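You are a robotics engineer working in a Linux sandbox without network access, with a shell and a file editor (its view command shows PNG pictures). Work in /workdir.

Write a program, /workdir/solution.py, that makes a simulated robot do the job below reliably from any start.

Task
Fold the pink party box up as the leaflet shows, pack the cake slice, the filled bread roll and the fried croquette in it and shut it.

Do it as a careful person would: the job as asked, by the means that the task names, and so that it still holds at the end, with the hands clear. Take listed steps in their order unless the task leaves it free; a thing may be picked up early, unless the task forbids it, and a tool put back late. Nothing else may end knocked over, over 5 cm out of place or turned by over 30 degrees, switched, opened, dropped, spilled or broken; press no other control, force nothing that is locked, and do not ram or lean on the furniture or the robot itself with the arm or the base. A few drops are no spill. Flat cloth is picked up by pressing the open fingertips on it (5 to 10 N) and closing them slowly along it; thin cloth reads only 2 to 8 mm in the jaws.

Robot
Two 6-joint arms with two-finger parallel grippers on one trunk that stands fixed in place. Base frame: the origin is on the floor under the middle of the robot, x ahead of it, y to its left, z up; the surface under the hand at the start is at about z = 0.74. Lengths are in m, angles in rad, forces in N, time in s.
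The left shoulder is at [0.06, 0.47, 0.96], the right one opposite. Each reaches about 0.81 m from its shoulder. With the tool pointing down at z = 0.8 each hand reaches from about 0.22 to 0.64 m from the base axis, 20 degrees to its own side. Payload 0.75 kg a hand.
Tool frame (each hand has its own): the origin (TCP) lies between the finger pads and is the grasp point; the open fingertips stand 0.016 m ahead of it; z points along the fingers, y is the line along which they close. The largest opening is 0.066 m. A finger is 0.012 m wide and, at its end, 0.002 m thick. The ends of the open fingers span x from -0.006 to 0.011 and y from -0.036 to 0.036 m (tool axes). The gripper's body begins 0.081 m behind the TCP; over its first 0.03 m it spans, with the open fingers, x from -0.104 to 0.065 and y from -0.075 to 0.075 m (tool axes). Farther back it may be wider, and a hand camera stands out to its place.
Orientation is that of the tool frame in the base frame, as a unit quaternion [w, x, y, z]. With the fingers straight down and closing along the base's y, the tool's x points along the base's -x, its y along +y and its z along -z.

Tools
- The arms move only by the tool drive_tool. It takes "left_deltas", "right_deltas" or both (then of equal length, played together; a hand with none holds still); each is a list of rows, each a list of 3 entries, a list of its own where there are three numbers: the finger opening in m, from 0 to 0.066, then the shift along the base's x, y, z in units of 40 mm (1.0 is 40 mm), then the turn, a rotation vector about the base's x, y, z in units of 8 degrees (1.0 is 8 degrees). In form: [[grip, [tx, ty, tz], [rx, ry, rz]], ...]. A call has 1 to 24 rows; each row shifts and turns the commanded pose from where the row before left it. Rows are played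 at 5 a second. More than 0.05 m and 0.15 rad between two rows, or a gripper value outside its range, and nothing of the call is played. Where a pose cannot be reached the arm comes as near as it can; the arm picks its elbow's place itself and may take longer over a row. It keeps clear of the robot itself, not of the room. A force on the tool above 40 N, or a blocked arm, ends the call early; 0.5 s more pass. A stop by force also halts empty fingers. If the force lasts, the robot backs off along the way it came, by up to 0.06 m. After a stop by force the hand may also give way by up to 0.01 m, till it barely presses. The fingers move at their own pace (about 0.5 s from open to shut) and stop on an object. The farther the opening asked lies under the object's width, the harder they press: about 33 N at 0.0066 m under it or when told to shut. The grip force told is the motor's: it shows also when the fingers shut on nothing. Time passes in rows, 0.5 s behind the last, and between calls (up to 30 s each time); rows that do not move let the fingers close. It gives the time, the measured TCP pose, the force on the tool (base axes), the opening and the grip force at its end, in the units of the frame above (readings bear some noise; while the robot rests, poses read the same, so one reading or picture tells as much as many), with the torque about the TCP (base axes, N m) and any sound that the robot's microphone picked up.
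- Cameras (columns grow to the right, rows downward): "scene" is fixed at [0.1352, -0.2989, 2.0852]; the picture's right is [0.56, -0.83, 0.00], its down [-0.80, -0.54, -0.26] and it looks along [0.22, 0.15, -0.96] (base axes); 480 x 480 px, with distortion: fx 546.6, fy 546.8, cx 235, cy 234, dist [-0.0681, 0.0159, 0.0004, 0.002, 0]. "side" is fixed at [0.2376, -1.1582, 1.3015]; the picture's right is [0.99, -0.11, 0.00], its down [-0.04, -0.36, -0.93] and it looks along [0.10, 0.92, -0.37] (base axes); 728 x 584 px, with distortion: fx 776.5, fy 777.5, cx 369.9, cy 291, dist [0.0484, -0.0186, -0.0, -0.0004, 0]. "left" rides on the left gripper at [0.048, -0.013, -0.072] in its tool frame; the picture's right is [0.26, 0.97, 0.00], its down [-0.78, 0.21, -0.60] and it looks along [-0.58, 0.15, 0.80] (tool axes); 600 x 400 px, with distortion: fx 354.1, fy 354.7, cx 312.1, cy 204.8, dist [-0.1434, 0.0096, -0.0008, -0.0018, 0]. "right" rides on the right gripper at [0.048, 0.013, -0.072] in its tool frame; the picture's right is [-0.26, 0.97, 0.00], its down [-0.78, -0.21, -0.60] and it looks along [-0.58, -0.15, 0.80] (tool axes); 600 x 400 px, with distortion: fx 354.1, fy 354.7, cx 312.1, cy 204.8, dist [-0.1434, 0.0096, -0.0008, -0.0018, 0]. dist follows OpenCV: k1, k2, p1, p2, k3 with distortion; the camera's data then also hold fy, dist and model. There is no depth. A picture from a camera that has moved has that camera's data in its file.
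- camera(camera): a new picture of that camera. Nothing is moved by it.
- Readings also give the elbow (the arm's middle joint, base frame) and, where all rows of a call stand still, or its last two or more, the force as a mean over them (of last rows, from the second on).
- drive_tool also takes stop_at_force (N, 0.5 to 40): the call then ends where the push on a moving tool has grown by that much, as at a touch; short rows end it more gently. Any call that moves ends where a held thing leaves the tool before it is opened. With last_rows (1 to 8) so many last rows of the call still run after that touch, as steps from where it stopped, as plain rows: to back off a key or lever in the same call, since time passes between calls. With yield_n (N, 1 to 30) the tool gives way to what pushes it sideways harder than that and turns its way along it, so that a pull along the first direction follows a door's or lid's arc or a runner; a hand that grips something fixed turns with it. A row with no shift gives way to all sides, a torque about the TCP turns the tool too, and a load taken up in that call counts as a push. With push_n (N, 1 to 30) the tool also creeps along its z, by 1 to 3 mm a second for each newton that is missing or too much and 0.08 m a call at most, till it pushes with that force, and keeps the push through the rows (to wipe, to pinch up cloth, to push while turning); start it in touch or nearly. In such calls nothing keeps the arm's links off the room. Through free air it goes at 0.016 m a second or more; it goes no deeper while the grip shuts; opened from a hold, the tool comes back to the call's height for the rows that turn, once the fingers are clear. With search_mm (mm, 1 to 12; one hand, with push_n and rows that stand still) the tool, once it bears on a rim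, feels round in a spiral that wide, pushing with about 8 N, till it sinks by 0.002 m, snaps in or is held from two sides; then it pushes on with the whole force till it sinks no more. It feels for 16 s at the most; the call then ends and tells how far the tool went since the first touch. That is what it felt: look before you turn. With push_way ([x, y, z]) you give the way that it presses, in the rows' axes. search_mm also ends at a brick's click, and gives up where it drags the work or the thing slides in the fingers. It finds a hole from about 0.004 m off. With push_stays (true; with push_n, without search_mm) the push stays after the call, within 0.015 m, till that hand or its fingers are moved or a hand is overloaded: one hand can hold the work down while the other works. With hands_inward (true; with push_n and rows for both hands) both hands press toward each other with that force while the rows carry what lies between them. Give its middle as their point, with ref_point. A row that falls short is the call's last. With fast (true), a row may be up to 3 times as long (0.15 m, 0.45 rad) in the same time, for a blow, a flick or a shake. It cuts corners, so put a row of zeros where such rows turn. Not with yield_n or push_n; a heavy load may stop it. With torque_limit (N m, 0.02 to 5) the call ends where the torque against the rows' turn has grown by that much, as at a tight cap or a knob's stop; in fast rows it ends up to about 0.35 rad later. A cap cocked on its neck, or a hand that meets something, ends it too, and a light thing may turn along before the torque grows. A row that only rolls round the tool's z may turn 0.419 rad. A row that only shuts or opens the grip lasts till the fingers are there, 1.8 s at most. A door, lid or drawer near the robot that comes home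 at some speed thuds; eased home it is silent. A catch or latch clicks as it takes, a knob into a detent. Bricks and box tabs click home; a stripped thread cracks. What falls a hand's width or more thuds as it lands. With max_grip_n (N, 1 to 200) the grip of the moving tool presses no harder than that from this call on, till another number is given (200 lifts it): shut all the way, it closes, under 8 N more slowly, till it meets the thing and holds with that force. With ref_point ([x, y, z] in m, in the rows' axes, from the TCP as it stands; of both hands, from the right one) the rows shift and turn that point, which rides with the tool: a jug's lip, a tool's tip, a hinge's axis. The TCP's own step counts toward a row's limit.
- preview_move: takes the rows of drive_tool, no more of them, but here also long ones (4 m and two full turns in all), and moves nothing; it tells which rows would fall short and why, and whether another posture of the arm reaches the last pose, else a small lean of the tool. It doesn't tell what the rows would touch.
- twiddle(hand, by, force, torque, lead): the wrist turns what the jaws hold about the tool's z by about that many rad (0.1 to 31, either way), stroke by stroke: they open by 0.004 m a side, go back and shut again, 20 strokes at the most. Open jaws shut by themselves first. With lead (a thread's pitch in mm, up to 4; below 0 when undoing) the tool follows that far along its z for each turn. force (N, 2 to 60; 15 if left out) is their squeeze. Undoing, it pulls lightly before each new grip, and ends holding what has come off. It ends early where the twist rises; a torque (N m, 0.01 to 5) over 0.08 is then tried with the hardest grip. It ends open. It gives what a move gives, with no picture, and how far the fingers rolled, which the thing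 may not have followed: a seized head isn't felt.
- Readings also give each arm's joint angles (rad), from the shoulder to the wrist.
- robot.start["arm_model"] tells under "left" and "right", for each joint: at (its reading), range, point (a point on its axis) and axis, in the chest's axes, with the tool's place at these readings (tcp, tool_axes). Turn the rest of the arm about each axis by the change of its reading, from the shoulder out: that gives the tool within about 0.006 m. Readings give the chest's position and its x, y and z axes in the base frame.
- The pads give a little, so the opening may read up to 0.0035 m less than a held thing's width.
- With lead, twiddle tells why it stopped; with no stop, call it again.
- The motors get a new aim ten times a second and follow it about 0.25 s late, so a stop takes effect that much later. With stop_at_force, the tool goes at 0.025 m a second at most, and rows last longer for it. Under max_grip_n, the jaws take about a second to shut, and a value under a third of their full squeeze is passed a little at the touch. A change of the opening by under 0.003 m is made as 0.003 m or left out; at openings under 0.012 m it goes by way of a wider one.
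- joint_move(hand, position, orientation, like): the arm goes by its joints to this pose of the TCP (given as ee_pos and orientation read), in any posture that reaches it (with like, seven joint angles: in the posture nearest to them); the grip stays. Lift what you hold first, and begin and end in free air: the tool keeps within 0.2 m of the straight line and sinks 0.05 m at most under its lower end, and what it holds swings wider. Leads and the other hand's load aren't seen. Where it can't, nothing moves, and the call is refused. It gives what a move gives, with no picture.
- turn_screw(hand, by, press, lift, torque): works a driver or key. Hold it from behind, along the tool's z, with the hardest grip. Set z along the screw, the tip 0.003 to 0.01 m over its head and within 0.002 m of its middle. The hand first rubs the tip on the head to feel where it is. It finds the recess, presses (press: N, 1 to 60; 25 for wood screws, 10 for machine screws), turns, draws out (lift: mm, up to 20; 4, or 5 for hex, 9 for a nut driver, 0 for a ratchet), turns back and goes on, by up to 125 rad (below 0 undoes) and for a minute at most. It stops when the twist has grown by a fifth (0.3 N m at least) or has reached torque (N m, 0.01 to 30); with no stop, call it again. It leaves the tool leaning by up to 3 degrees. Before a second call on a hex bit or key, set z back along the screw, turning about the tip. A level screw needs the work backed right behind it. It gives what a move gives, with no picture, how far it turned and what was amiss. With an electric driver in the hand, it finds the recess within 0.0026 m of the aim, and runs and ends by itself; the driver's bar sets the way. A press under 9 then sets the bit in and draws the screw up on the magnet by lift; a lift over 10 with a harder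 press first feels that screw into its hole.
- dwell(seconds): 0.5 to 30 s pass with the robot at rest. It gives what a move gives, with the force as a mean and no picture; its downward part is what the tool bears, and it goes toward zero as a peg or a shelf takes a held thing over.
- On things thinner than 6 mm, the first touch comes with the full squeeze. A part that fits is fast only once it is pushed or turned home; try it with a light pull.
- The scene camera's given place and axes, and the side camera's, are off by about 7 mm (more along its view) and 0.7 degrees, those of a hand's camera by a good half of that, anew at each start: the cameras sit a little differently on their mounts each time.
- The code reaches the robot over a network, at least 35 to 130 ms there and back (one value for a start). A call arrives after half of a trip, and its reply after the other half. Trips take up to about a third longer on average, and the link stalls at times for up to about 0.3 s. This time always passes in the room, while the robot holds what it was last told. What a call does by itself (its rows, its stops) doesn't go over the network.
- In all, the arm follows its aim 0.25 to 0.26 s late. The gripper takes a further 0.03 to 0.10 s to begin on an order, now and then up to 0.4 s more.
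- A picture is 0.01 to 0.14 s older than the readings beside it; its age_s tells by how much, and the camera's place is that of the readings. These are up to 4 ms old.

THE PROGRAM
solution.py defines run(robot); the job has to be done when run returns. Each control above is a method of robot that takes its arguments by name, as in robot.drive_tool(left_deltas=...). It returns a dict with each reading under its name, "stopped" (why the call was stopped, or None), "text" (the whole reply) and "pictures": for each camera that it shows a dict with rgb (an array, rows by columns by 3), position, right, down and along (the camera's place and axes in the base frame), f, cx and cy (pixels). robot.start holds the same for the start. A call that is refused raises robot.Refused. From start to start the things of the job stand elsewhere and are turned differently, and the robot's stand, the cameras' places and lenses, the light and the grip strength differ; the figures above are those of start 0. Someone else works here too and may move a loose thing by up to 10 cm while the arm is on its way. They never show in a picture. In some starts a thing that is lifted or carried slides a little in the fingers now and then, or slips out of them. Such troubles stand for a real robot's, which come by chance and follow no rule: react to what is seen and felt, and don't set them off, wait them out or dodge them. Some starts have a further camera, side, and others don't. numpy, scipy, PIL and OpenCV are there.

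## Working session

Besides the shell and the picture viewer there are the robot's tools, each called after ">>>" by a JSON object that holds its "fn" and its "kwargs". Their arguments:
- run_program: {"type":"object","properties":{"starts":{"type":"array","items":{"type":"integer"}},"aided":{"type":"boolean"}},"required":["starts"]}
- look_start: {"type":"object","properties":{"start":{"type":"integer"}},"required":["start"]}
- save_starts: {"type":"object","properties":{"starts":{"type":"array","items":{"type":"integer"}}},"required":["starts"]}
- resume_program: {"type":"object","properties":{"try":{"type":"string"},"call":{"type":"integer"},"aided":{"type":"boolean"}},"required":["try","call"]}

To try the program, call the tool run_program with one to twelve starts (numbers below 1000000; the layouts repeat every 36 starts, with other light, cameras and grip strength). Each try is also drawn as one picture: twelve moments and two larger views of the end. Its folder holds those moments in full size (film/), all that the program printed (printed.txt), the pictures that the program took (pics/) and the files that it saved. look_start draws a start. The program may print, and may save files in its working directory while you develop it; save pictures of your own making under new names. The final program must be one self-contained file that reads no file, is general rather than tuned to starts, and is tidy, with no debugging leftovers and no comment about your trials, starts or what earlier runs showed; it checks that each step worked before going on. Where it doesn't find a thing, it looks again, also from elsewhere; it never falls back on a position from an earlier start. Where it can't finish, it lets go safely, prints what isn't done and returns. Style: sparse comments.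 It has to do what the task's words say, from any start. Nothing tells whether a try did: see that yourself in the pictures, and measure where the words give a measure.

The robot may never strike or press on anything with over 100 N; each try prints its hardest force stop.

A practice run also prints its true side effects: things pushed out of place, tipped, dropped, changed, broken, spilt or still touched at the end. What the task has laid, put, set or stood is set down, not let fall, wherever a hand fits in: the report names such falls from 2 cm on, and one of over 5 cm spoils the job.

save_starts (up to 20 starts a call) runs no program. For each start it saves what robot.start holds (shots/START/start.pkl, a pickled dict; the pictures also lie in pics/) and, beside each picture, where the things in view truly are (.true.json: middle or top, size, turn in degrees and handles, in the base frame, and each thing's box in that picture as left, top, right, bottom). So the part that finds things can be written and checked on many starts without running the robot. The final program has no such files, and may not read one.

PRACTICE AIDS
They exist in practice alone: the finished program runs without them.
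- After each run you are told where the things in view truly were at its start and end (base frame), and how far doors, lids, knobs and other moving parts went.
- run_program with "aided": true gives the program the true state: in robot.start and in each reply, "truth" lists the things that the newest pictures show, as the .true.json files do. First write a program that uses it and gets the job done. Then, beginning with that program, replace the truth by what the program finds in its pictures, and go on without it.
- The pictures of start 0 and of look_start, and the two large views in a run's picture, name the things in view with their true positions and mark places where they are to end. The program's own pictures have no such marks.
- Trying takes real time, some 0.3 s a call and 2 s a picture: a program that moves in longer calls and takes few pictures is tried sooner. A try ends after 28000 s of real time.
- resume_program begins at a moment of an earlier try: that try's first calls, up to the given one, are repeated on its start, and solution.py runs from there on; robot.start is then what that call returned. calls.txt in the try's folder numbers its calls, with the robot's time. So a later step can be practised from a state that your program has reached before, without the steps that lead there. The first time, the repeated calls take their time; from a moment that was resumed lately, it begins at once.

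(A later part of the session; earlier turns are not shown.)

```bash
cd /workdir; cat dev/job.py
```

```text
def arc(hinge, out, deg, r, t=0):
    """The point r from the crease and t outside the middle of a panel folded by deg."""
    return hinge + (out * cos(deg) + Z * sin(deg)) * r + (out * sin(deg) - Z * cos(deg)) * t


def on_roll(box, angles, r):
    return on_panel(box, 'inner', dict(zip(('front', 'top', 'inner'), angles)), 0, -131.5 - r)


def on_lid(box, angles, r, x=0, inside=0):
    return on_panel(box, 'lid', dict(zip(('back', 'lid'), angles)), x, 124.6 + r, inside)


def ear_way(box, s, e, R, start, peak=155, r=45, grip=40):
    """Waypoints that roll the outer fingertip round an ear's crease, low down so that the side stays upright."""
    u, v = box.x * s, box.y * e
    hinge = box(s * 84, e * 63.2, 17)
    corners = [R @ (k, np.sign(R[:, 1] @ u) * t, 0) for k in (-6, 6) for t in (0, 2)]
    way, p, angles = [], None, np.linspace(peak, start - 4, 13)
    for a, b in zip(angles, np.r_[angles[1:], start - 14]):
        n = u * cos((a + b) / 2) + v * sin((a + b) / 2)
        corner = min(corners, key=lambda c: c @ n) * [1, 1, 0]
        if p is None:
            p = hinge + (v * cos(a) - u * sin(a)) * r + n * 1.5 - corner
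        way.append(at(p + pad(R, u, grip), R, grip, push=-n * (a + 30) / 130))
        p = hinge + rot(Z, (b - a) * s * e) @ (p + corner - hinge) - corner
    return [at(way[-1][0] + u * 12 - v * 8, R, grip)] + way[::-1]


def roll_way(box, R):
    """Waypoints for the inner finger to curl the front over the ears, while the outer one comes to back the wall."""
    out, way = -box.y, []
    for front, curl in ((35, 16), (48, 28), (60, 40), (69, 50), (75, 62), (79, 76), (82, 90), (85, 104), (87, 118), (89, 132),
                        (90, 146), (90, 160), (90, 172)):
        angles, total = (front, curl / 2, curl / 2), front + curl
        if total < 112:
            p = on_roll(box, angles, 56.5) - Z * 17 + out * 9
        else:
            p = on_roll(box, angles, 43) + out * 2 * (total < 180) + Z * 6 * abs(R[2, 0])
        grip = min(OPEN, (box(0, -68) - p) @ out + np.interp(total, (185, 215), (24, 0))) if total > 170 else OPEN
        way.append(at(p - pad(R, out, grip), R, grip, push=arc(0, out, min(total, 190), 0, -np.interp(total, (60, 180, 230), (1, 4, 3)))))
    return [at(way[0][0] + out * 20, R, OPEN)] + way


def wing_way(box):
    """Waypoints that lift the lid by its near wing and so crease the back wall."""
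    return [at(on_lid(box, angles, 68, -72, 26), lean(-box.y, sum(angles) * 0.38) @ down(box.y), 0)
            for angles in ((0, 0), (10, 4), (25, 8), (45, 12), (66, 12))]


def lid_way(box, path, depth=-1.5, force=1.5):
    """Waypoints for the inner finger to push the lid over, while the other one backs the rear wall."""
    R, way = lean(box.y, 38) @ down(box.x), []
    for *angles, r in path:
        if angles[0] < 65:
            p, push = on_lid(box, angles, r) - Z * 30 - box.y * 4, -box.y * force
        else:
            inward = arc(0, box.y, sum(angles), 0, -1)
            p, push = on_lid(box, angles, r) + inward * depth, inward * force
        way.append(at(p + pad(R, -box.y), R, OPEN, push))
    return way


class Job(Bench):
    FAR_SIDE, WALLS, LID, SHUT = Pose(360, 135, 12), Pose(418, 60, 2), Pose(408, -125, 2), Pose(385, 10, 0)
    SLOTS = {'croquette': (8, 41, 24), 'bread roll': (-39, -2, 0), 'cake slice': (30, -6, 0)}      # x, y and the hand's lean
    ASIDE = -255

    def holds(self, spots):
        """Ways to press on one of these spots with shut fingers."""
        return [Option(a, [(p, lean(heading(home(a, p) + way), deg) @ down(heading(home(a, p) + bulk)), 0)], cost + deg / 10,
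                       line=line, graze=6, margin=p[0] - self.table.near)
                for a in self.arms for line, p, cost in spots
                for way, deg in [(0, 10)] + [(way, deg) for way in (-60, -30, 0, 30, 60) for deg in (22, 34)]
                for bulk in (50, 95, 140, 180, 220, 265, 310)]

    def pushers(self, hinges, out, length, last):
        """Ways to push a panel's edge with the pad of the outer finger, up to last(hinge)."""
        along, options, skews = np.cross(Z, out), [], ((20, 12, 26)[self.attempt % 3], 27)
        for arm, (line, hinge), tilt, tip_in, bulk, skew in product(self.arms, hinges, (-30, -20, -10, 10, 20, 30), (12, 17), (-1, 1), skews):
            R = rot(Z, skew * np.sign(tilt)) @ lean(along, tilt) @ lean(out, tip_in) @ down(along * bulk)
            tips = (arc(hinge, out, 0, length + 10), OPEN), (arc(hinge, out, 90, length - 14), 59), last(hinge)
            poses = [(p + pad(R, out, grip), R, grip) for p, grip in tips]
            inset = (hinge + out * length)[0] - self.table.near
            options.append(Option(arm, poses, abs(line) / 20 + abs(tilt) / 10 + (17 - tip_in) / 3 + 8 * (skew != skews[0]),
                                  line=line, reach=555, margin=max(inset - 14, -inset - 4)))
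        return options

    def lift_edge(self, arm, hinge, out, length, top):
        """Lift a panel off the table by the friction on its edge, so that it stays ajar. Gives the felt crease."""
        edge, force = arc(hinge, out, 0, length, 1.5), (10, 13, 8)[self.attempt % 3]
        self.go({arm: [at(edge + out * 10 + Z * 3, step=5), at(edge + out * 10, push=-Z * 2.5, step=3),
                       at(edge, push=-Z * 2.5 - out * 3, step=4), at(push=-Z * 2.5 - out * force)]})
        miss = arm.tip - edge
        felt = hinge + out * np.clip(miss @ out + 2, -8, 8) + Z * np.clip(miss[2], -4, 4)
        self.go({arm: [at(push=-Z * k - out * force) for k in (1.2, 0)] +
                      [at(arc(hinge, out, a, length, 1.5), push=-out * force) for a in (2, 6, *np.linspace(14, top, 4))]})
        self.go({arm: [at(arc(felt, out, top * 0.6, length + 6, 1.5)), at(arc(felt, out, 0, length + 8, -4), step=8)]})
        return felt

    def fold_over(self, worker, name, hinge, out, length, top, hold):
        """Lift a panel, get beneath it, and hold it folded to top so that it springs back to where it should stand."""
        arm, R = worker.arm, worker.R
        hinge = hinge + pad(R, out) + Z * 6 * abs(R[2, 0])
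        if self.angles[name] < 12:
            hinge = self.lift_edge(arm, hinge, out, length, 42)

        def over(a, push):
            grip = np.interp(a, (80, 150), (OPEN, 16))
            return at(arc(hinge, out, a, length - 14, 1.5) + pad(R, out, grip - OPEN), grip=grip, push=arc(0, out, a, 0, -push))

        way = [at(arc(hinge, out, 0, length + 6, 1.5) + Z * 2, step=4), at(arc(hinge, out, 0, length - 1, 1.5) + Z * 2, push=-out * 3, step=4)]
        way += [at(arc(hinge, out, a, length, 1.5) + R[:, 2] * 12, push=-out * 5) for a in range(18, 72, 9)]
        self.go({arm: way + [over(a, np.interp(a, (140, 170), (4, 11))) for a in np.linspace(80, top, 9)]}, hold=hold)
        self.go({arm: [over(a, 0) for a in np.linspace(top - 10, 80, 4)] +
                      [at(arc(hinge, out, 72, length - 5, 3)), at(arc(hinge, out, 76, length + 20, 3))]})

    def fold_side(self, s):
        side, ears, lines = ('side', s), [('ear', s, 1), ('ear', s, -1)], (-45, 0, 45)

        def step(box):
            out = box.x * s
            return (self.pushers([(y, box(s * 81.5, y, 1.5)) for y in lines], out, 58.2, lambda c: (arc(c, out, 165, 44), 16)),
                    self.holds([(y, box(-s * 50, y + d, 3), abs(d) / 5) for y in lines for d in (-20, 0, 20) if abs(y + d) < 50]),
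                    [side], [{side: 135}, {side: 160, **dict.fromkeys(ears, -77)}])

        if s > 0 and not self.attempt:
            self.arrange(step, self.FAR_SIDE)
            self.calibrate()
        worker = self.engage(step, self.FAR_SIDE if s > 0 else self.WALLS)
        self.outcomes = [{side: a, **dict.fromkeys(ears, e)} for a, e in ((92, -35), (92, -15), (60, -15), (20, 0), (0, 0))]
        self.fold_over(worker, side, self.box(s * 81.5, worker.line, 1.5), self.box.x * s, 58.2, 167, 30)

    def fold_ear(self, s, e):
        ear = 'ear', s, e

        def step(box):
            options = []
            for arm, tilt, bulk in product(self.arms, (24, 30), (-1, 1)):
                way = ear_way(box, s, e, lean(box.y * e, tilt) @ down(box.y * bulk), self.angles[ear])
                options.append(Option(arm, [way[i][:3] for i in (0, 4, 9, -1)], abs(tilt - 28) / 10, reach=580))
            return (options, self.holds([(0, box(-s * x, -e * y, 3), y / 10) for x in (0, 25, 50) for y in (-20, 0, 20, 40)]),
                    [('side', s), ear], [{ear: a} for a in (45, 90, 135)])

        worker = self.engage(step, self.WALLS)
        self.outcomes = [{('side', s): 82, ear: a} for a in (87, self.angles[ear])]
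        arm, way = worker.arm, ear_way(self.box, s, e, worker.R, min(self.angles[ear], 70))
        self.go({arm: way}, hold=12)
        self.go({arm: [at(*point[:3]) for point in way[-2:-7:-1]] + [at(way[-6][0] + Z * 70)]})

    def raise_front(self):
        def step(box):
            return (self.pushers([(0, box(0, -128, 1.5))], -box.y, 60, lambda _: (on_roll(box, (82, 28, 28), 44), OPEN)),
                    self.pinches(box), ['front', 'top', 'inner'], [dict(front=70, top=25, inner=25)])

        worker = self.engage(step, self.WALLS)
        sides = {('side', s): self.angles['side', s] - 2 for s in (1, -1)}
        self.outcomes = [dict(front=a, top=b, inner=b) | sides for a, b in ((41, 10), (15, 8), (0, 8), (0, 0))]
        arm, R, box, out = worker.arm, worker.R, self.box, -self.box.y
        hinge = self.lift_edge(arm, box(0, -128, 1.5) + pad(R, out) + Z * 6 * abs(R[2, 0]), out, 60, 52)
        shift = hinge - box(0, -128, 1.5)
        way = [at(arc(hinge, out, 0, 66, 1.5) + Z * 2, step=4), at(arc(hinge, out, 0, 58, 1.5) + Z * 2, push=-out * 2, step=4)]
        way += [at(on_roll(box, a, 56.5) + shift + R[:, 2] * 12, push=-out * 2) for a in ((3, 10, 10), (8, 15, 15), (15, 19, 19), (25, 22, 22), (37, 24, 24))]
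        way += [at(on_roll(box, a, 44) + shift, push=-out * 2) for a in ((50, 25, 25), (62, 26, 26), (72, 27, 27), (82, 28, 28))]
        self.go({arm: way}, hold=2)
        self.go({arm: [at(on_roll(box, a, 44) + shift) for a in ((62, 22, 22), (45, 16, 16))] + [at(on_roll(box, (30, 10, 10), 70) + shift + Z * 20)]})

    def square_side(self, s):
        box, things = self.box, [self.things(self.box)]
        options = ranked(o.rate(self.table, things) for o in self.pinches(box) if o.side == s)
        if not options:
            raise Trouble('a side is out of reach')
        self.note('square', box, options[0].margin, options[:1])  #DEV
        self.approach(options[:1], box)
        self.pinch(options[0], box)
        self.inspect()

    def roll_front(self):
        """Curl the front over the ears, then squeeze and rock the double wall until its tabs click into their slots."""
        def step(box):
            options = []
            for arm, tilt, bulk in product(self.arms, (-20, -10, 0, 10, 20), (-1, 1)):
                way = roll_way(box, lean(box.x, tilt) @ down(box.x * bulk))
                options.append(Option(arm, [way[i][:3] for i in (0, 8, -1)], abs(tilt) / 10, reach=570))
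            return options, self.pinches(box), ['front', 'top', 'inner', ('ear', 1, -1), ('ear', -1, -1)], [dict(front=90, top=45, inner=45)]

        rolled = self.angles['front'] > 80
        for s in (1, -1):
            if not rolled and (self.attempt or self.angles['side', s] < 87):
                self.square_side(s)
        worker = self.engage(step, self.WALLS)
        self.outcomes = [dict(front=a, top=b, inner=c) for a, b, c in ((90, 90, 90), (50, 30, 70), (47, 12, 45), (45, 12, 12))]
        arm, R, box = worker.arm, worker.R, self.box
        self.go({arm: [at(box(0, -100, 95)), at(box(0, -50, 95)), at(box(0, -50, 25), step=10)] if rolled else roll_way(box, R)})
        for _ in range(8):
            self.go({arm: [at(grip=32), at(box(0, -59, 14), lean(box.y, -7) @ R, step=6)]})
            self.shut(arm, 200)
            for tilt in (0, 7):
                self.go({arm: [at(R=lean(box.y, tilt) @ R)]}, hold=1)
            self.locked = arm.width < 12 and self.clicks > 0
            self.open(arm, 30)
            self.go({arm: [at(R=R)]})
            if self.locked:
                del self.outcomes[1:]
                self.estimate.fold({name: 90 for s in (-1, 1) for name in (('side', s), ('ear', s, -1))}, 1)
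                self.go({arm: [at(box(0, -63, 85)), at(box(0, -60, 80), grip=0)]}, hold=2, free=True)
                self.go({arm: [at(box(0, -60, 61), push=-Z * 20, step=5)]}, hold=2)
                self.go({arm: [at(), at(box(0, -63, 85))]})
                break

    def fold_wing(self, s):
        wing = 'wing', s

        def step(box):
            out = box.x * s
            return (self.pushers([(0, box(s * 77.2, 201, 1.5))], out, 49.8, lambda c: (arc(c, out, 165, 36), 16)),
                    self.holds([(0, box(-s * x, 201 + d, 3), abs(d) / 5 + (55 - x) / 10) for x in (25, 40, 55) for d in (-20, 0, 20)]),
                    [wing], [{wing: 135}])

        worker = self.engage(step, self.LID)
        self.outcomes = [{wing: a} for a in (98, 60, 20, 0)]
        self.fold_over(worker, wing, self.box(s * 77.2, 201, 1.5), self.box.x * s, 49.8, 163, 25)

    def fold_flap(self):
        """Only part way: the flap's spring against the front wall is what keeps the lid shut."""
        def step(box):
            lines = (-30, 0, 30)
            return (self.pushers([(x, box(x, 247.1, 1.5)) for x in lines], box.y, 49.6, lambda c: (arc(c, box.y, 120, 36), 38)),
                    self.holds([(x, box(x + d, y, 3), abs(d) / 5) for x in lines for d in (-15, 0, 15) for y in (135, 150)]),
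                    ['flap'], [{'flap': 120}])

        worker = self.engage(step, self.LID)
        self.outcomes = [{'flap': a} for a in (70, 45, 20, 0)]
        self.fold_over(worker, 'flap', self.box(worker.line, 247.1, 1.5), self.box.y, 49.6, 118, 25)

    def set_aside(self, kind):
        food, table = self.foods[kind], self.table
        others = [f for f in self.foods.values() if f is not food]
        taken = np.vstack([panel_points(self.box, self.angles, PANELS)] + [f.points for f in others])
        spots = [np.array([x, y, TABLE]) for x in range(260, 561, 20) for y in range(self.ASIDE - 25, -460, -20)
                 if x > table.near + 50 and y > table.right + 50]
        spots = [p for p in spots if table.room(p[None]) > 70 and np.linalg.norm((taken - p)[:, :2], axis=1).min() > 62]
        if not spots:
            raise Trouble(f'no room is found for the {kind}')
        spot = min(spots, key=lambda p: np.linalg.norm(p - food.centre) + 2 * max(p[0] - 500, 0))
        places = [(Food(kind, spot, heading(a)), 1, np.eye(3), abs(sin(a)) * 4) for a in range(0, 360, 45)]
        clear = all(f.gap(np.linspace(food.centre, spot, 30)) > 48 for f in others)
        self.carry(kind, lambda food: self.transfers(food, places, 16 if clear else 42, True))

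    def packed(self, kind):
        """In the box and, as far as can be had, out of the way of the lid's wings and flap; these nudge round things aside."""
        food = self.foods[kind]
        x, y, _ = ((food.points - self.box.c) @ self.box.R).T
        clear = np.abs(x).max() < 68 and y.min() > -48
        return food.inside(self.box) and (clear or kind != 'cake slice' or self.attempt > 2)

    def pack(self, kind):
        self.arrange(self.lid_step, self.SHUT)
        box, others = self.box, [f for f in self.foods.values() if f.kind != kind]
        x, y, deg = self.SLOTS[kind]
        places = [(Food(kind, box(x + dx, y + dy), box.x * way), 5 + deg / 10, lean(-box.y, deg), np.hypot(dx, dy) / 1.5)
                  for way in (1, -1) for dx in (0, -5, 5) for dy in (0, -4, 4)]
        places = [place for place in places if all(f.gap(place[0].points) > 4 for f in others)]

        def aim(p):
            self.confirm(box, self.left)
            return box.carried(self.box, p)

        if not self.transfers(self.foods[kind], places, 74, False):
            self.set_aside(kind)
        self.carry(kind, lambda food: self.transfers(food, places, 74, False), aim)

    def raise_back(self):
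        def step(box):
            way = wing_way(box)
            return ([Option(self.left, [(*way[0][:2], 36), way[2][:3], way[-1][:3]])],
                    self.holds([(0, box(x, y, 3), x / 10) for x in (0, 25) for y in (-10, 10)]),
                    ['back', 'lid', 'flap', ('wing', 1), ('wing', -1)], [{'back': 70}])

        arm = self.engage(step, self.SHUT).arm
        self.outcomes = [dict(back=a, lid=b) for a, b in ((26, 0), (10, 15), (0, 0))]
        way = wing_way(self.box)
        self.go({arm: [at(way[0][0], step=8)]})
        self.shut(arm, 6)
        self.go({arm: way}, step=15, hold=20)
        self.go({arm: [way[-2]]})
        self.open(arm, 30)
        self.go({arm: [at(arm.tip - arm.R[:, 2] * 70)]})

    def lid_step(self, box):
        way = lid_way(box, ((25, 0, 124), (62, 10, 124), (90, 90, 50)))
        holds = [(box(0, -58, 62), lean(-box.y, 58) @ down(box.x), 0), (box(0, -51, 92), lean(-box.y, 36) @ down(box.x), 0)]
        return [Option(self.left, [point[:3] for point in way], shared=2, graze=99)], [Option(self.right, holds, graze=99)], [], [{}]

    def shut_lid(self):
        worker, holder = self.arrange(self.lid_step, self.SHUT)
        arm, other, planned = worker.arm, holder.arm, self.box
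        self.approach([holder], planned)
        self.press({other: planned.carried(self.box, holder.p)}, 8)
        self.confirm(planned, other)
        self.outcomes = [dict(back=a, lid=b, flap=c) for a, b, c in ((88, 92, 87), (85, 75, 75), (59, 54, 60), (50, 25, 65), (26, 5, 70))]
        box, out = self.box, self.box.y
        p, R, grip, *_ = lid_way(box, [(25, 0, 124)])[0]

        def lower(lid, ways):
            self.go({arm: lid_way(box, [(90, lid, 50 / sin(lid))], 2, 4), **ways})
            if arm.tip[2] > arm.aim()[0][2] + 12:
                raise Trouble('the lid does not go down')

        self.travel({arm: (p + out * 25, R, grip)}, 210)
        self.go({arm: lid_way(box, ((25, 5, 124), (45, 5, 124), (62, 10, 124), (70, 10, 66), (85, 14, 66), (90, 25, 66), (90, 40, 52),
                                    (90, 54, 47), (90, 56, 58)))})
        self.go({other: [at(other.tip), at(other.tip + Z * 5 - out * 2, step=3), at(box(0, -105, 72))]})
        self.go({arm: lid_way(box, [(90, 61, 57)]), other: [at(box(0, -115, 125), holder.poses[1][1]), at(box(0, -73, 135))]})
        self.go({other: [at(box(0, y, z), push=out * 2, step=8) for y, z in ((-63, 105), (-51, 92))]})
        for y, z, lid in ((-52, 82, 66), (-54, 71, 76)):
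            lower(lid, {other: [at(box(0, y, z), push=out * 2, step=8)]})
        self.go({other: [at(box(0, -100, 92))]})
        for lid in (83, 90):
            lower(lid, {})
        self.go({other: [at(box(0, -40, 92)), at(box(0, -40, 62), push=-Z * 4, step=6)]}, hold=10)
        self.go({arm: [at(arm.tip + Z * 60 + out * 10, step=10)], other: [at(other.tip), at(other.tip + Z * 60, step=10)]})

    def steps(self):
        """What is to be done: its name, how, and whether it is done."""
        def folded(name, least):
            return lambda: self.angles[name] > least

        steps = [('find the things', self.survey, lambda: bool(self.foods))]
        steps += [('clear the table', lambda: self.set_aside(min(self.in_the_way(), key=lambda f: f.centre[1]).kind), lambda: not self.in_the_way())]
        steps += [('fold up a side', partial(self.fold_side, s), folded(('side', s), 75)) for s in (1, -1)]
        steps += [('fold in an ear', partial(self.fold_ear, s, e), folded(('ear', s, e), 76 - 6 * e)) for e in (1, -1) for s in (1, -1)]
        steps += [('raise the front', self.raise_front, folded('front', 25)),
                  ('lock the front wall', self.roll_front, lambda: self.locked and self.angles['front'] > 80)]
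        steps += [('fold a wing of the lid', partial(self.fold_wing, s), folded(('wing', s), 80)) for s in (1, -1)]
        steps += [('fold the flap of the lid', self.fold_flap, folded('flap', 55))]
        steps += [('raise the back wall', self.raise_back, lambda: self.angles['back'] + self.angles['lid'] > 18)]
        steps += [('pack the ' + kind, partial(self.pack, kind), partial(self.packed, kind)) for kind in self.SLOTS]
        return steps + [('shut the lid', self.shut_lid, lambda: self.angles['back'] + self.angles['lid'] > 170)]

    def in_the_way(self):
        return [f for f in self.foods.values() if f.centre[1] > self.ASIDE]

    def see_through(self, action, done):
        """Do a step until it is seen to be done; after a trouble, nothing is tried before the box is found again."""
        troubles, unsure = 0, False
        for self.attempt in range(10):
            try:
                if unsure:
                    self.recover()
                unsure = False
                if done() or troubles > 5:
                    break
                action()
                if self.outcomes != [{}]:
                    self.inspect()
            except Trouble as trouble:
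                print('trying again:', trouble)
                troubles, unsure = troubles + 1, True
        return not unsure and done()

    def recover(self):
        self.let_go()
        if self.foods:
            self.inspect()
            if self.angles['back'] < 40:
                with suppress(Trouble):
                    self.find_foods()


def run(robot):
    job = Job(robot, robot.start)
    steps = job.steps()
    while steps and job.see_through(*steps[0][1:]):
        steps.pop(0)
    if steps:
        with suppress(Trouble):
            job.let_go()
        print('not done:', ', '.join(name for name, _, _ in steps))
```

```bash
cd /workdir; cat dev/model.py dev/plan.py; cat dev/dbg.py
```

```text
def mirrored(half):
    return half + [(-x, y) for x, y in half[::-1]]


def blank_panels():
    """name: (parent, a point of the crease, the way away from it, outline), in the flat blank's axes."""
    panels = {
        'base': (None, None, None, mirrored([(81.5, -66.6), (81.5, 66.7)])),
        'front': ('base', (0, -66.6), (0, -1), mirrored([(80.5, -124.5), (80.5, -66.6)])),
        'top': ('front', (0, -124.5), (0, -1), mirrored([(79.5, -131.5), (79.5, -124.5)])),
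        'inner': ('top', (0, -131.5), (0, -1), mirrored([(28, -188), (29, -190.5), (63, -190.5), (64, -188), (78, -188), (79, -131.5)])),
        'back': ('base', (0, 66.7), (0, 1), mirrored([(80.5, 66.7), (80.5, 124.6)])),
        'lid': ('back', (0, 124.6), (0, 1), mirrored([(77.2, 124.6), (77.2, 247.1)])),
        'flap': ('lid', (0, 247.1), (0, 1), mirrored([(72, 247.1), (59, 296.7)]))}
    for s in (-1, 1):
        def side(points, e=1):
            return [(s * x, e * y) for x, y in points]
        panels['side', s] = ('base', (s * 81.5, 0), (s, 0), side([(81.5, -63.2), (139.7, -63.2), (139.7, 63.2), (81.5, 63.2)]))
        panels['wing', s] = ('lid', (s * 77.2, 0), (s, 0),
                             side([(77.2, 128), (96, 138), (111, 151), (122, 166), (127, 183), (127, 219), (77.2, 240)]))
        for e in (-1, 1):
            panels['ear', s, e] = (('side', s), (0, e * 63.2), (0, e),
                                   side([(83.5, 63.2), (139.7, 63.2), (139.7, 104), (129, 122.2), (83.5, 122.2)], e))
    return panels


PANELS = blank_panels()
LEAVES = [name for name in PANELS if name == 'flap' or name[0] in ('side', 'ear', 'wing')]
MIDDLE = np.array([0, 54, 0])


def panel_frames(angles):
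    """Each panel's turn and shift from the flat blank, at these fold angles."""
    frames = {}
    for name, (parent, point, out, _) in PANELS.items():
        if parent is None:
            frames[name] = np.eye(3), np.zeros(3)
            continue
        R0, t0 = frames[parent]
        R, c = rot((out[1], -out[0], 0), angles.get(name, 0)), np.r_[point, 1.5]
        frames[name] = R0 @ R, t0 + R0 @ (c - R @ c)
    return frames


class Pose:
    """Where the blank lies; called with a point in the blank's axes, it gives that point in the base frame."""

    def __init__(self, x, y, yaw):
        self.c, self.yaw, self.R = np.array([x, y, TABLE]), yaw, rot(Z, yaw)
        self.x, self.y = self.R[:, 0], self.R[:, 1]

    def __call__(self, x, y, z=0):
        return self.c + self.R @ np.array([x, y, z], float)

    def carried(self, other, p):
        """Where a point that goes with the blank in this pose lies in the other."""
        return other.c + (p - self.c) @ self.R @ other.R.T

    def near(self, other, shift, turned):
        return np.linalg.norm(other.c - self.c) < shift and abs(wrap(other.yaw - self.yaw)) < turned

    def towards(self, other, share):
        return centred(self(*MIDDLE) * (1 - share) + other(*MIDDLE) * share, self.yaw + wrap(other.yaw - self.yaw) * share)


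def centred(middle, yaw):
    return Pose(*(middle - rot(Z, yaw) @ MIDDLE)[:2], yaw)


def panel_points(box, angles, names):
    clouds = [np.zeros((0, 3))]
    for name, (R, t) in panel_frames(angles).items():
        if name in names:
            outline = np.array(PANELS[name][3])
            edge = np.vstack([np.linspace(a, b, int(np.linalg.norm(b - a) / 8) + 2) for a, b in zip(outline, np.roll(outline, 1, 0))])
            points = np.vstack([edge, (edge[::2] + outline.mean(0)) / 2])
            clouds.append((np.c_[points, np.full(len(points), 1.5)] @ R.T + t) @ box.R.T + box.c)
    return np.vstack(clouds)


def on_panel(box, name, angles, x, y, z=0):
    """A point of the flat blank, on the outside of the card unless z is given, at these fold angles."""
    R, t = panel_frames(angles)[name]
    return box(*(R @ (x, y, z) + t))
PLATFORM = 184.0, 833.0      # front edge and top of the robot's own base plate
COLUMN = 90.0       # radius of the column beneath that plate


def lean(toward, deg):
    return rot(np.cross(Z, toward), deg)


def down(bulk):
    """Fingers down, with the hand's bulky side (tool -x) facing that way."""
    return frame(-Z, np.cross(Z, bulk))


def heading(deg):
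    return np.array([cos(deg), sin(deg), 0])


def home(arm, p):
    d = arm.kin.shoulder - p
    return np.arctan2(d[1], d[0]) / D


def pad(R, side, grip=OPEN):
    """From the tip of the finger on that side to the point between the tips."""
    return -np.sign(side @ R[:, 1]) * R[:, 1] * grip / 2


def hand_blocks(grip):
    """The hand as blocks (x, y and z ranges) about the point between the tips: body first, then fingers."""
    blocks = [(-22, 22, -75, 75, -113, -88), (22, 65, -18, 18, -110, -80), (-104, -55, -22, 22, -145, -108),
              (-55, 30, -30, 30, -150, -113), (-28, 28, -28, 28, -240, -150)]
    for w, y0, y1, z0, z1 in ((12, 1, 11, -25, -12), (17, 3, 17, -38, -25), (22, 4, 24, -52, -38), (26, 5, 31, -88, -52)):
        blocks += [(-w, w, grip / 2 + y0, grip / 2 + y1, z0, z1), (-w, w, -grip / 2 - y1, -grip / 2 - y0, z0, z1)]
    blocks = np.array(blocks, float).reshape(-1, 3, 2)
    return blocks.mean(2), np.diff(blocks)[..., 0] / 2


GRID = np.array([(x, y, z) for x in (-1, 0, 1) for y in (-1, -0.5, 0, 0.5, 1) for z in (-1, 0, 1)])


def block_gap(local, centres, halves):
    d = np.abs(local[:, None] - centres) - halves
    return np.min(np.linalg.norm(np.maximum(d, 0), axis=2) + np.minimum(d.max(2), 0), initial=99)


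def jaw_gap(points, p, R, grip):
    """How far these points stay from the fingertips and from the room between the fingers."""
    return block_gap((points - p) @ R, [(0, 0, -45)], (7, grip / 2 + 2, 45))


class Hand:
    def __init__(self, p, R, grip):
        self.p, self.R = p, R
        self.centres, self.halves = hand_blocks(grip)
        self.points = (self.centres[:, None] + self.halves[:, None] * GRID).reshape(-1, 3) @ R.T + p
        self.body = self.points[:5 * len(GRID)]

    def gap(self, points, blocks=slice(None)):
        local = (points - self.p) @ self.R
        return block_gap(local[np.linalg.norm(local + 100 * Z, axis=1) < 200], self.centres[blocks], self.halves[blocks])


class Option:
    """One way for an arm to do a step, with the smallest margin (mm) that it leaves."""
    reach, margin, graze, line, linked, shared, hands = 592, 99, 4, 0, True, None, None

    def __init__(self, arm, poses, cost=0.0, **data):
        self.arm, self.poses, self.cost = arm, poses, cost
        self.__dict__.update(data)
        self.p, self.R, self.grip = poses[0]

    def margins(self, table, things, worked):
        kin, q = self.arm.kin, None
        self.why = 'given'  #DEV
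        yield self.margin
        self.why = 'reach'  #DEV
        yield self.reach - max(kin.reach(p, R) for p, R, _ in self.poses)
        for i, pose in enumerate(self.poses):
            hand = Hand(*pose)
            self.hands.append(hand)
            self.why = 'platform'  #DEV
            yield np.maximum(hand.points[:, 0] - PLATFORM[0], hand.points[:, 2] - PLATFORM[1]).min() - 10
            self.why = 'table'  #DEV
            yield min(hand.body[:, 2].min() - TABLE - 5, table.room(hand.points))
            self.why = 'things'  #DEV
            yield min(hand.gap(things[min(i, len(things) - 1)]) + self.graze, hand.gap(worked, slice(5)))
        for p, R, _ in self.poses:
            q = kin.inverse(p, R, q if self.linked else None)
            self.why = 'j' + str(np.argmin((q - self.arm.limits) * [[1], [-1]]))  #DEV
            yield min(np.min((q - self.arm.limits) * [[1], [-1]]) / D * 2 - 7, q[4] / D - 10)

    def rate(self, table, things, worked=np.zeros((0, 3)), least=-10):
        """things: what the hand must miss, pose by pose. worked: what its fingers alone may touch."""
        if self.hands is None:
            self.hands = []
            why = 'given'  #DEV
            for margin in self.margins(table, things, worked):
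                if margin < self.margin: why = self.why  #DEV
                self.margin = min(self.margin, margin)
                if margin <= least:
                    self.margin = -np.inf
                    break
            self.why = why  #DEV
        return self

    @property
    def merit(self):
        return worth(self.margin) - self.cost


def worth(margin):
    return min(margin, 18) - max(10 - margin, 0)


def ranked(options):
    return sorted((o for o in options if o.margin > -np.inf), key=lambda o: -o.merit)


def choose(workers, holders, match, rate, least=-10):
    """The best matching pair of options that keeps the hands apart, after its smallest margin."""
    best, choice, holders, most = -np.inf, (-np.inf, None, None), sorted(holders, key=lambda o: o.cost), worth(99)
    for w in ranked(workers):
        for h in holders:
            if w.merit + 2 * most - h.cost <= best:
                break
            if w.arm is not h.arm and match(w, h) and w.merit + rate(h).merit + most > best:
                apart = min(min(a.gap(h.hands[0].points), h.hands[0].gap(a.points)) for a in w.hands[:w.shared]) - 8
                if w.merit + h.merit + worth(apart) > best and apart > least:
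                    best, choice = w.merit + h.merit + worth(apart), (min(w.margin, h.margin, apart), w, h)
    return choice
import pickle, base64, sys, zlib, time, traceback
np.set_printoptions(precision=1,suppress=True,linewidth=200)
NAMES={'front':'front wall','top':'wall top','inner':'inner wall','back':'back wall','lid':'lid','flap':'lid flap'}
for s_,n_ in((-1,'left'),(1,'right')):
    NAMES.update({('side',s_):n_+' side',('wing',s_):n_+' lid wing',('ear',s_,1):n_+' back ear',('ear',s_,-1):n_+' front ear'})
SHORT={k:''.join(w[0] for w in v.split()) if v!='lid' else 'lid' for k,v in NAMES.items()}
class Spy:
    def __init__(s,robot): s.robot=robot; s.n=0; s.T={}; s.cur={}; s.Refused=robot.Refused; s.last=None; s.side=False
    def note(s,r):
        s.n+=1; s.cur={t['name'].replace('pink party box ','').replace('pink party ',''):t for t in r.get('truth',[])}; s.T.update(s.cur); s.last=r; return r
    def camera(s,**k): return s.note(s.robot.camera(**k))
    def drive_tool(s,**k):
        try: r=s.note(s.robot.drive_tool(**k))
        except s.Refused: s.n+=1; raise
        extra=[l for l in r['text'].split('\n') if l and not l.startswith(('time','left_','right_','chest','left joints','right joints'))]
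        extra=[l for l in extra if not l.startswith('stops so far')]
        if extra: print(f'#{s.n} !!',*extra)
        return r
class Dev(Job):
    shown={}; saved=[]
    def truth(s):
        T=s.robot.cur; o=''
        for k,n in NAMES.items():
            if n in T and abs(s.shown.get(n,0)-T[n]['now'])>=2: s.shown[n]=T[n]['now']; o+=f" {SHORT[k]}={T[n]['now']:.0f}"
        if 'box' in T:
            b=T['box']; t=f" box={b['centre'][0]*1000:.0f},{b['centre'][1]*1000:.0f},{b['yaw']:.0f}"+(f" t{b['tilt']}" if b['tilt'] else '')
            if t!=s.shown.get('box'): o+=t; s.shown['box']=t
        return o
    def go(s,ways,**k):
        f=sys._getframe(1); name=f.f_code.co_name
        goal={a:next((w[0] for w in way[::-1] if w[0] is not None),a.aim()[0]) for a,way in ways.items()}
        super().go(ways,**k)
        if name!='travel':
            print(f"  #{s.robot.n} {name}",*[f"{a.name[0]}:e={np.round(a.tip-goal[a]).astype(int)} F={np.round(s.robot.last[a.name+'_wrist_force']).astype(int)} g={a.width:.0f}" for a in ways],'|'+s.truth())
            if name in FILM and s.robot.side: s.robot.camera(camera='side')
    moves=[]
    def drive(s,rows,**k):
        super().drive(rows,**k); f=sys._getframe(1); L=f.f_locals
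        if L['part'][-1]==len(L['rows'][L['a']])-1:
            for a in rows: s.moves.append(dict(n=s.robot.n,arm=a.name,by=sys._getframe(3).f_code.co_name,free=L['free'],hold=L['hold'],aim=a.aim_q.copy(),q=a.q.copy(),slack=a.slack.copy(),F=a.friction.copy(),push=a.push.copy(),bias=a.bias.copy(),last=np.array([r[1] for r in rows[a][-3:]])*40,J=a.kin.forward(a.q)[2]))
    def picture(s,arm=None):
        p=super().picture(arm); p.n=s.robot.n; return p
    def explain(s,pictures,shift):
        before=copy.deepcopy((s.estimate,s.outcomes)); r=super().explain(pictures,shift); T=s.robot.T; b=s.box
        s.saved.append(dict(before=before,shift=shift,pics=[(p.n,p.name,getattr(p,'q',None)) for p in pictures],T=copy.deepcopy(T),white=s.white,by=sys._getframe(1).f_code.co_name))
        o=f"#{s.robot.n} {sys._getframe(1).f_code.co_name} "+' '.join(f'{a}/{d}' for _,a,d,_ in s.fits)+f" at {b.c[0]:.0f},{b.c[1]:.0f},{b.yaw:.0f}"
        if 'box' in T: o+=f" err {np.r_[b.c[:2]-np.array(T['box']['centre'][:2])*1000,wrap(b.yaw-T['box']['yaw'])]}"
        for k,v in s.angles.items():
            t=T.get(NAMES[k],{}).get('now')
            if k not in LEAVES and (any(k in x for x in before[1]) or t is not None and abs(t-v)>8): o+=f" {SHORT[k]}~{v:.0f}"+(f"({t:.0f})" if t is not None else '')
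        print(o,'|'+s.truth()); return r
    def inspect(s,*a):
        Estimate.scores.clear(); super().inspect(*a); T=s.robot.T
        if Estimate.scores: print('  leaves',*[f"{SHORT[k]}={v[0]}({T.get(NAMES[k],{}).get('now',999):.0f})"+(f'?{v[1]}/{v[2]}' if v[1]<0.7 or v[1]-v[2]<0.2 else '') for k,v in Estimate.scores.items()])
    def calibrate(s):
        super().calibrate(); E=s.estimate
        print('cal',*[f'{n} mount {E.x[E.CAMERA[n]][:3]}+-{np.sqrt(E.P.diagonal()[E.CAMERA[n]][:3])} dq {E.x[E.OFFSET[n]]/D}' for n in E.OFFSET])
    def food(s,f):
        t=[v for n,v in s.robot.T.items() if f.kind in n]
        return f"{f.kind[:4]} {f.centre[:2].round()}"+(f" err {f.centre[:2]-np.array(t[0]['centre'][:2])*1000} {(np.arctan2(f.axis[1],f.axis[0])/D-t[0]['yaw']+90)%180-90:.0f} t{t[0]['tilt']}" if t else '')
    def find_foods(s):
        super().find_foods(); print('table',s.table.near,s.table.right,'foods',*map(s.food,s.foods.values()))
    def carry(s,kind,*a):
        super().carry(kind,*a); print('carried',s.food(s.foods[kind]),'in box axes',((s.foods[kind].centre-s.box.c)@s.box.R)[:2])
    def note(s,what,pose,margin,hands):
        if what=='drag' and sys._getframe(2).f_code.co_name=='<genexpr>': return
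        if what=='carry': print('grasp',s.food(s.foods[pose.kind]))
        print(what,np.round(np.r_[pose.c[:2],pose.yaw]) if isinstance(pose,Pose) else pose and pose.centre[:2].round(),f'm={margin:.0f}',
              *[f"{o.arm.name[0]}:{o.margin:.0f}({o.why}) c={o.cost:.0f} z={o.R[:2,2].round(1)} b={-o.R[:2,0].round(1)} {getattr(o,'spot',o.line)}" for o in hands if o])
def run(robot):
    spy=Spy(robot); first=0; real=sys.stdout; sys.stdout=open('log.txt','w')
    if STATE:
        d,first,spy.n,spy.T,spy.side=pickle.loads(zlib.decompress(base64.b64decode(STATE))); job=Dev.__new__(Dev); thaw(job,d); job.robot=spy
    else:
        job=Dev(spy,robot.start); spy.side='side' in robot.start['pictures']
    steps=job.steps(); states={}
    try:
        for i in range(first,min(len(steps),LAST)):
            states[i]=(freeze(job),i,spy.n,copy.deepcopy(spy.T),spy.side); print(f'=== step {i} {steps[i][0]} from call {spy.n} cpu {time.process_time():.0f}')
            if not job.see_through(*steps[i][1:]): print('NOT DONE',steps[i][0]); break
        else:
            states[i+1]=(freeze(job),i+1,spy.n,copy.deepcopy(spy.T),spy.side); print('DONE at call',spy.n)
    except SystemExit: pass
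    except Exception: traceback.print_exc(file=sys.stdout); print('CRASH')
    pickle.dump(states,open('state.pkl','wb')); pickle.dump(job.moves,open('moves.pkl','wb')); sys.stdout.close(); sys.stdout=real; step=''; L=open('log.txt').read().split('\n'); out=[]
    for l in L:
        if l.startswith('==='): step=l.split()[2]
        elif l.startswith(('trying','while','NOT','DONE')): out.append(step+' '+l[:70])
        elif l=='CRASH': out+=L[L.index(l)-4:L.index(l)]
    print('\n'.join(out[:4]+out[4:][-4:]),'cpu',round(time.process_time()))
    for r in job.saved: r['before']=(r['before'][0].x,r['before'][0].P,r['before'][1])
    pickle.dump((job.saved,{k:robot.start[k] for k in robot.start if k not in('pictures',)}),open('looks.pkl','wb'))
def freeze(j):
    def d(o): return {k:v for k,v in o.__dict__.items() if k not in('kin','debug')}
    return copy.deepcopy(dict(job={k:v for k,v in j.__dict__.items() if k in('clicks','white','outcomes','locked')},arms=[(d(a),d(a.kin)) for a in j.arms],est=d(j.estimate),table=j.table and d(j.table),foods={k:d(f) for k,f in j.foods.items()}))
def thaw(j,s):
    def mk(c,d): o=c.__new__(c); o.__dict__.update(d); return o
    j.__dict__.update(s['job']); j.arms=j.left,j.right=[mk(Arm,dict({'holding':False},**a,kin=mk(Kinematics,k))) for a,k in s['arms']]
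    j.estimate=mk(Estimate,s['est']); j.table=s['table'] and mk(Table,s['table']); j.attempt=0; j.locked=getattr(j,'locked',False)
    if hasattr(j.table,'leaflet'): f=j.table.leaflet[j.table.leaflet[:,0].argmin()]; j.table.faces=np.array([f[:2]]*3); j.table.bounds=np.full(3,24-f[2])
    j.seen={k:(mk(Food,f),j.box) for k,f in s['foods'].items()}
```

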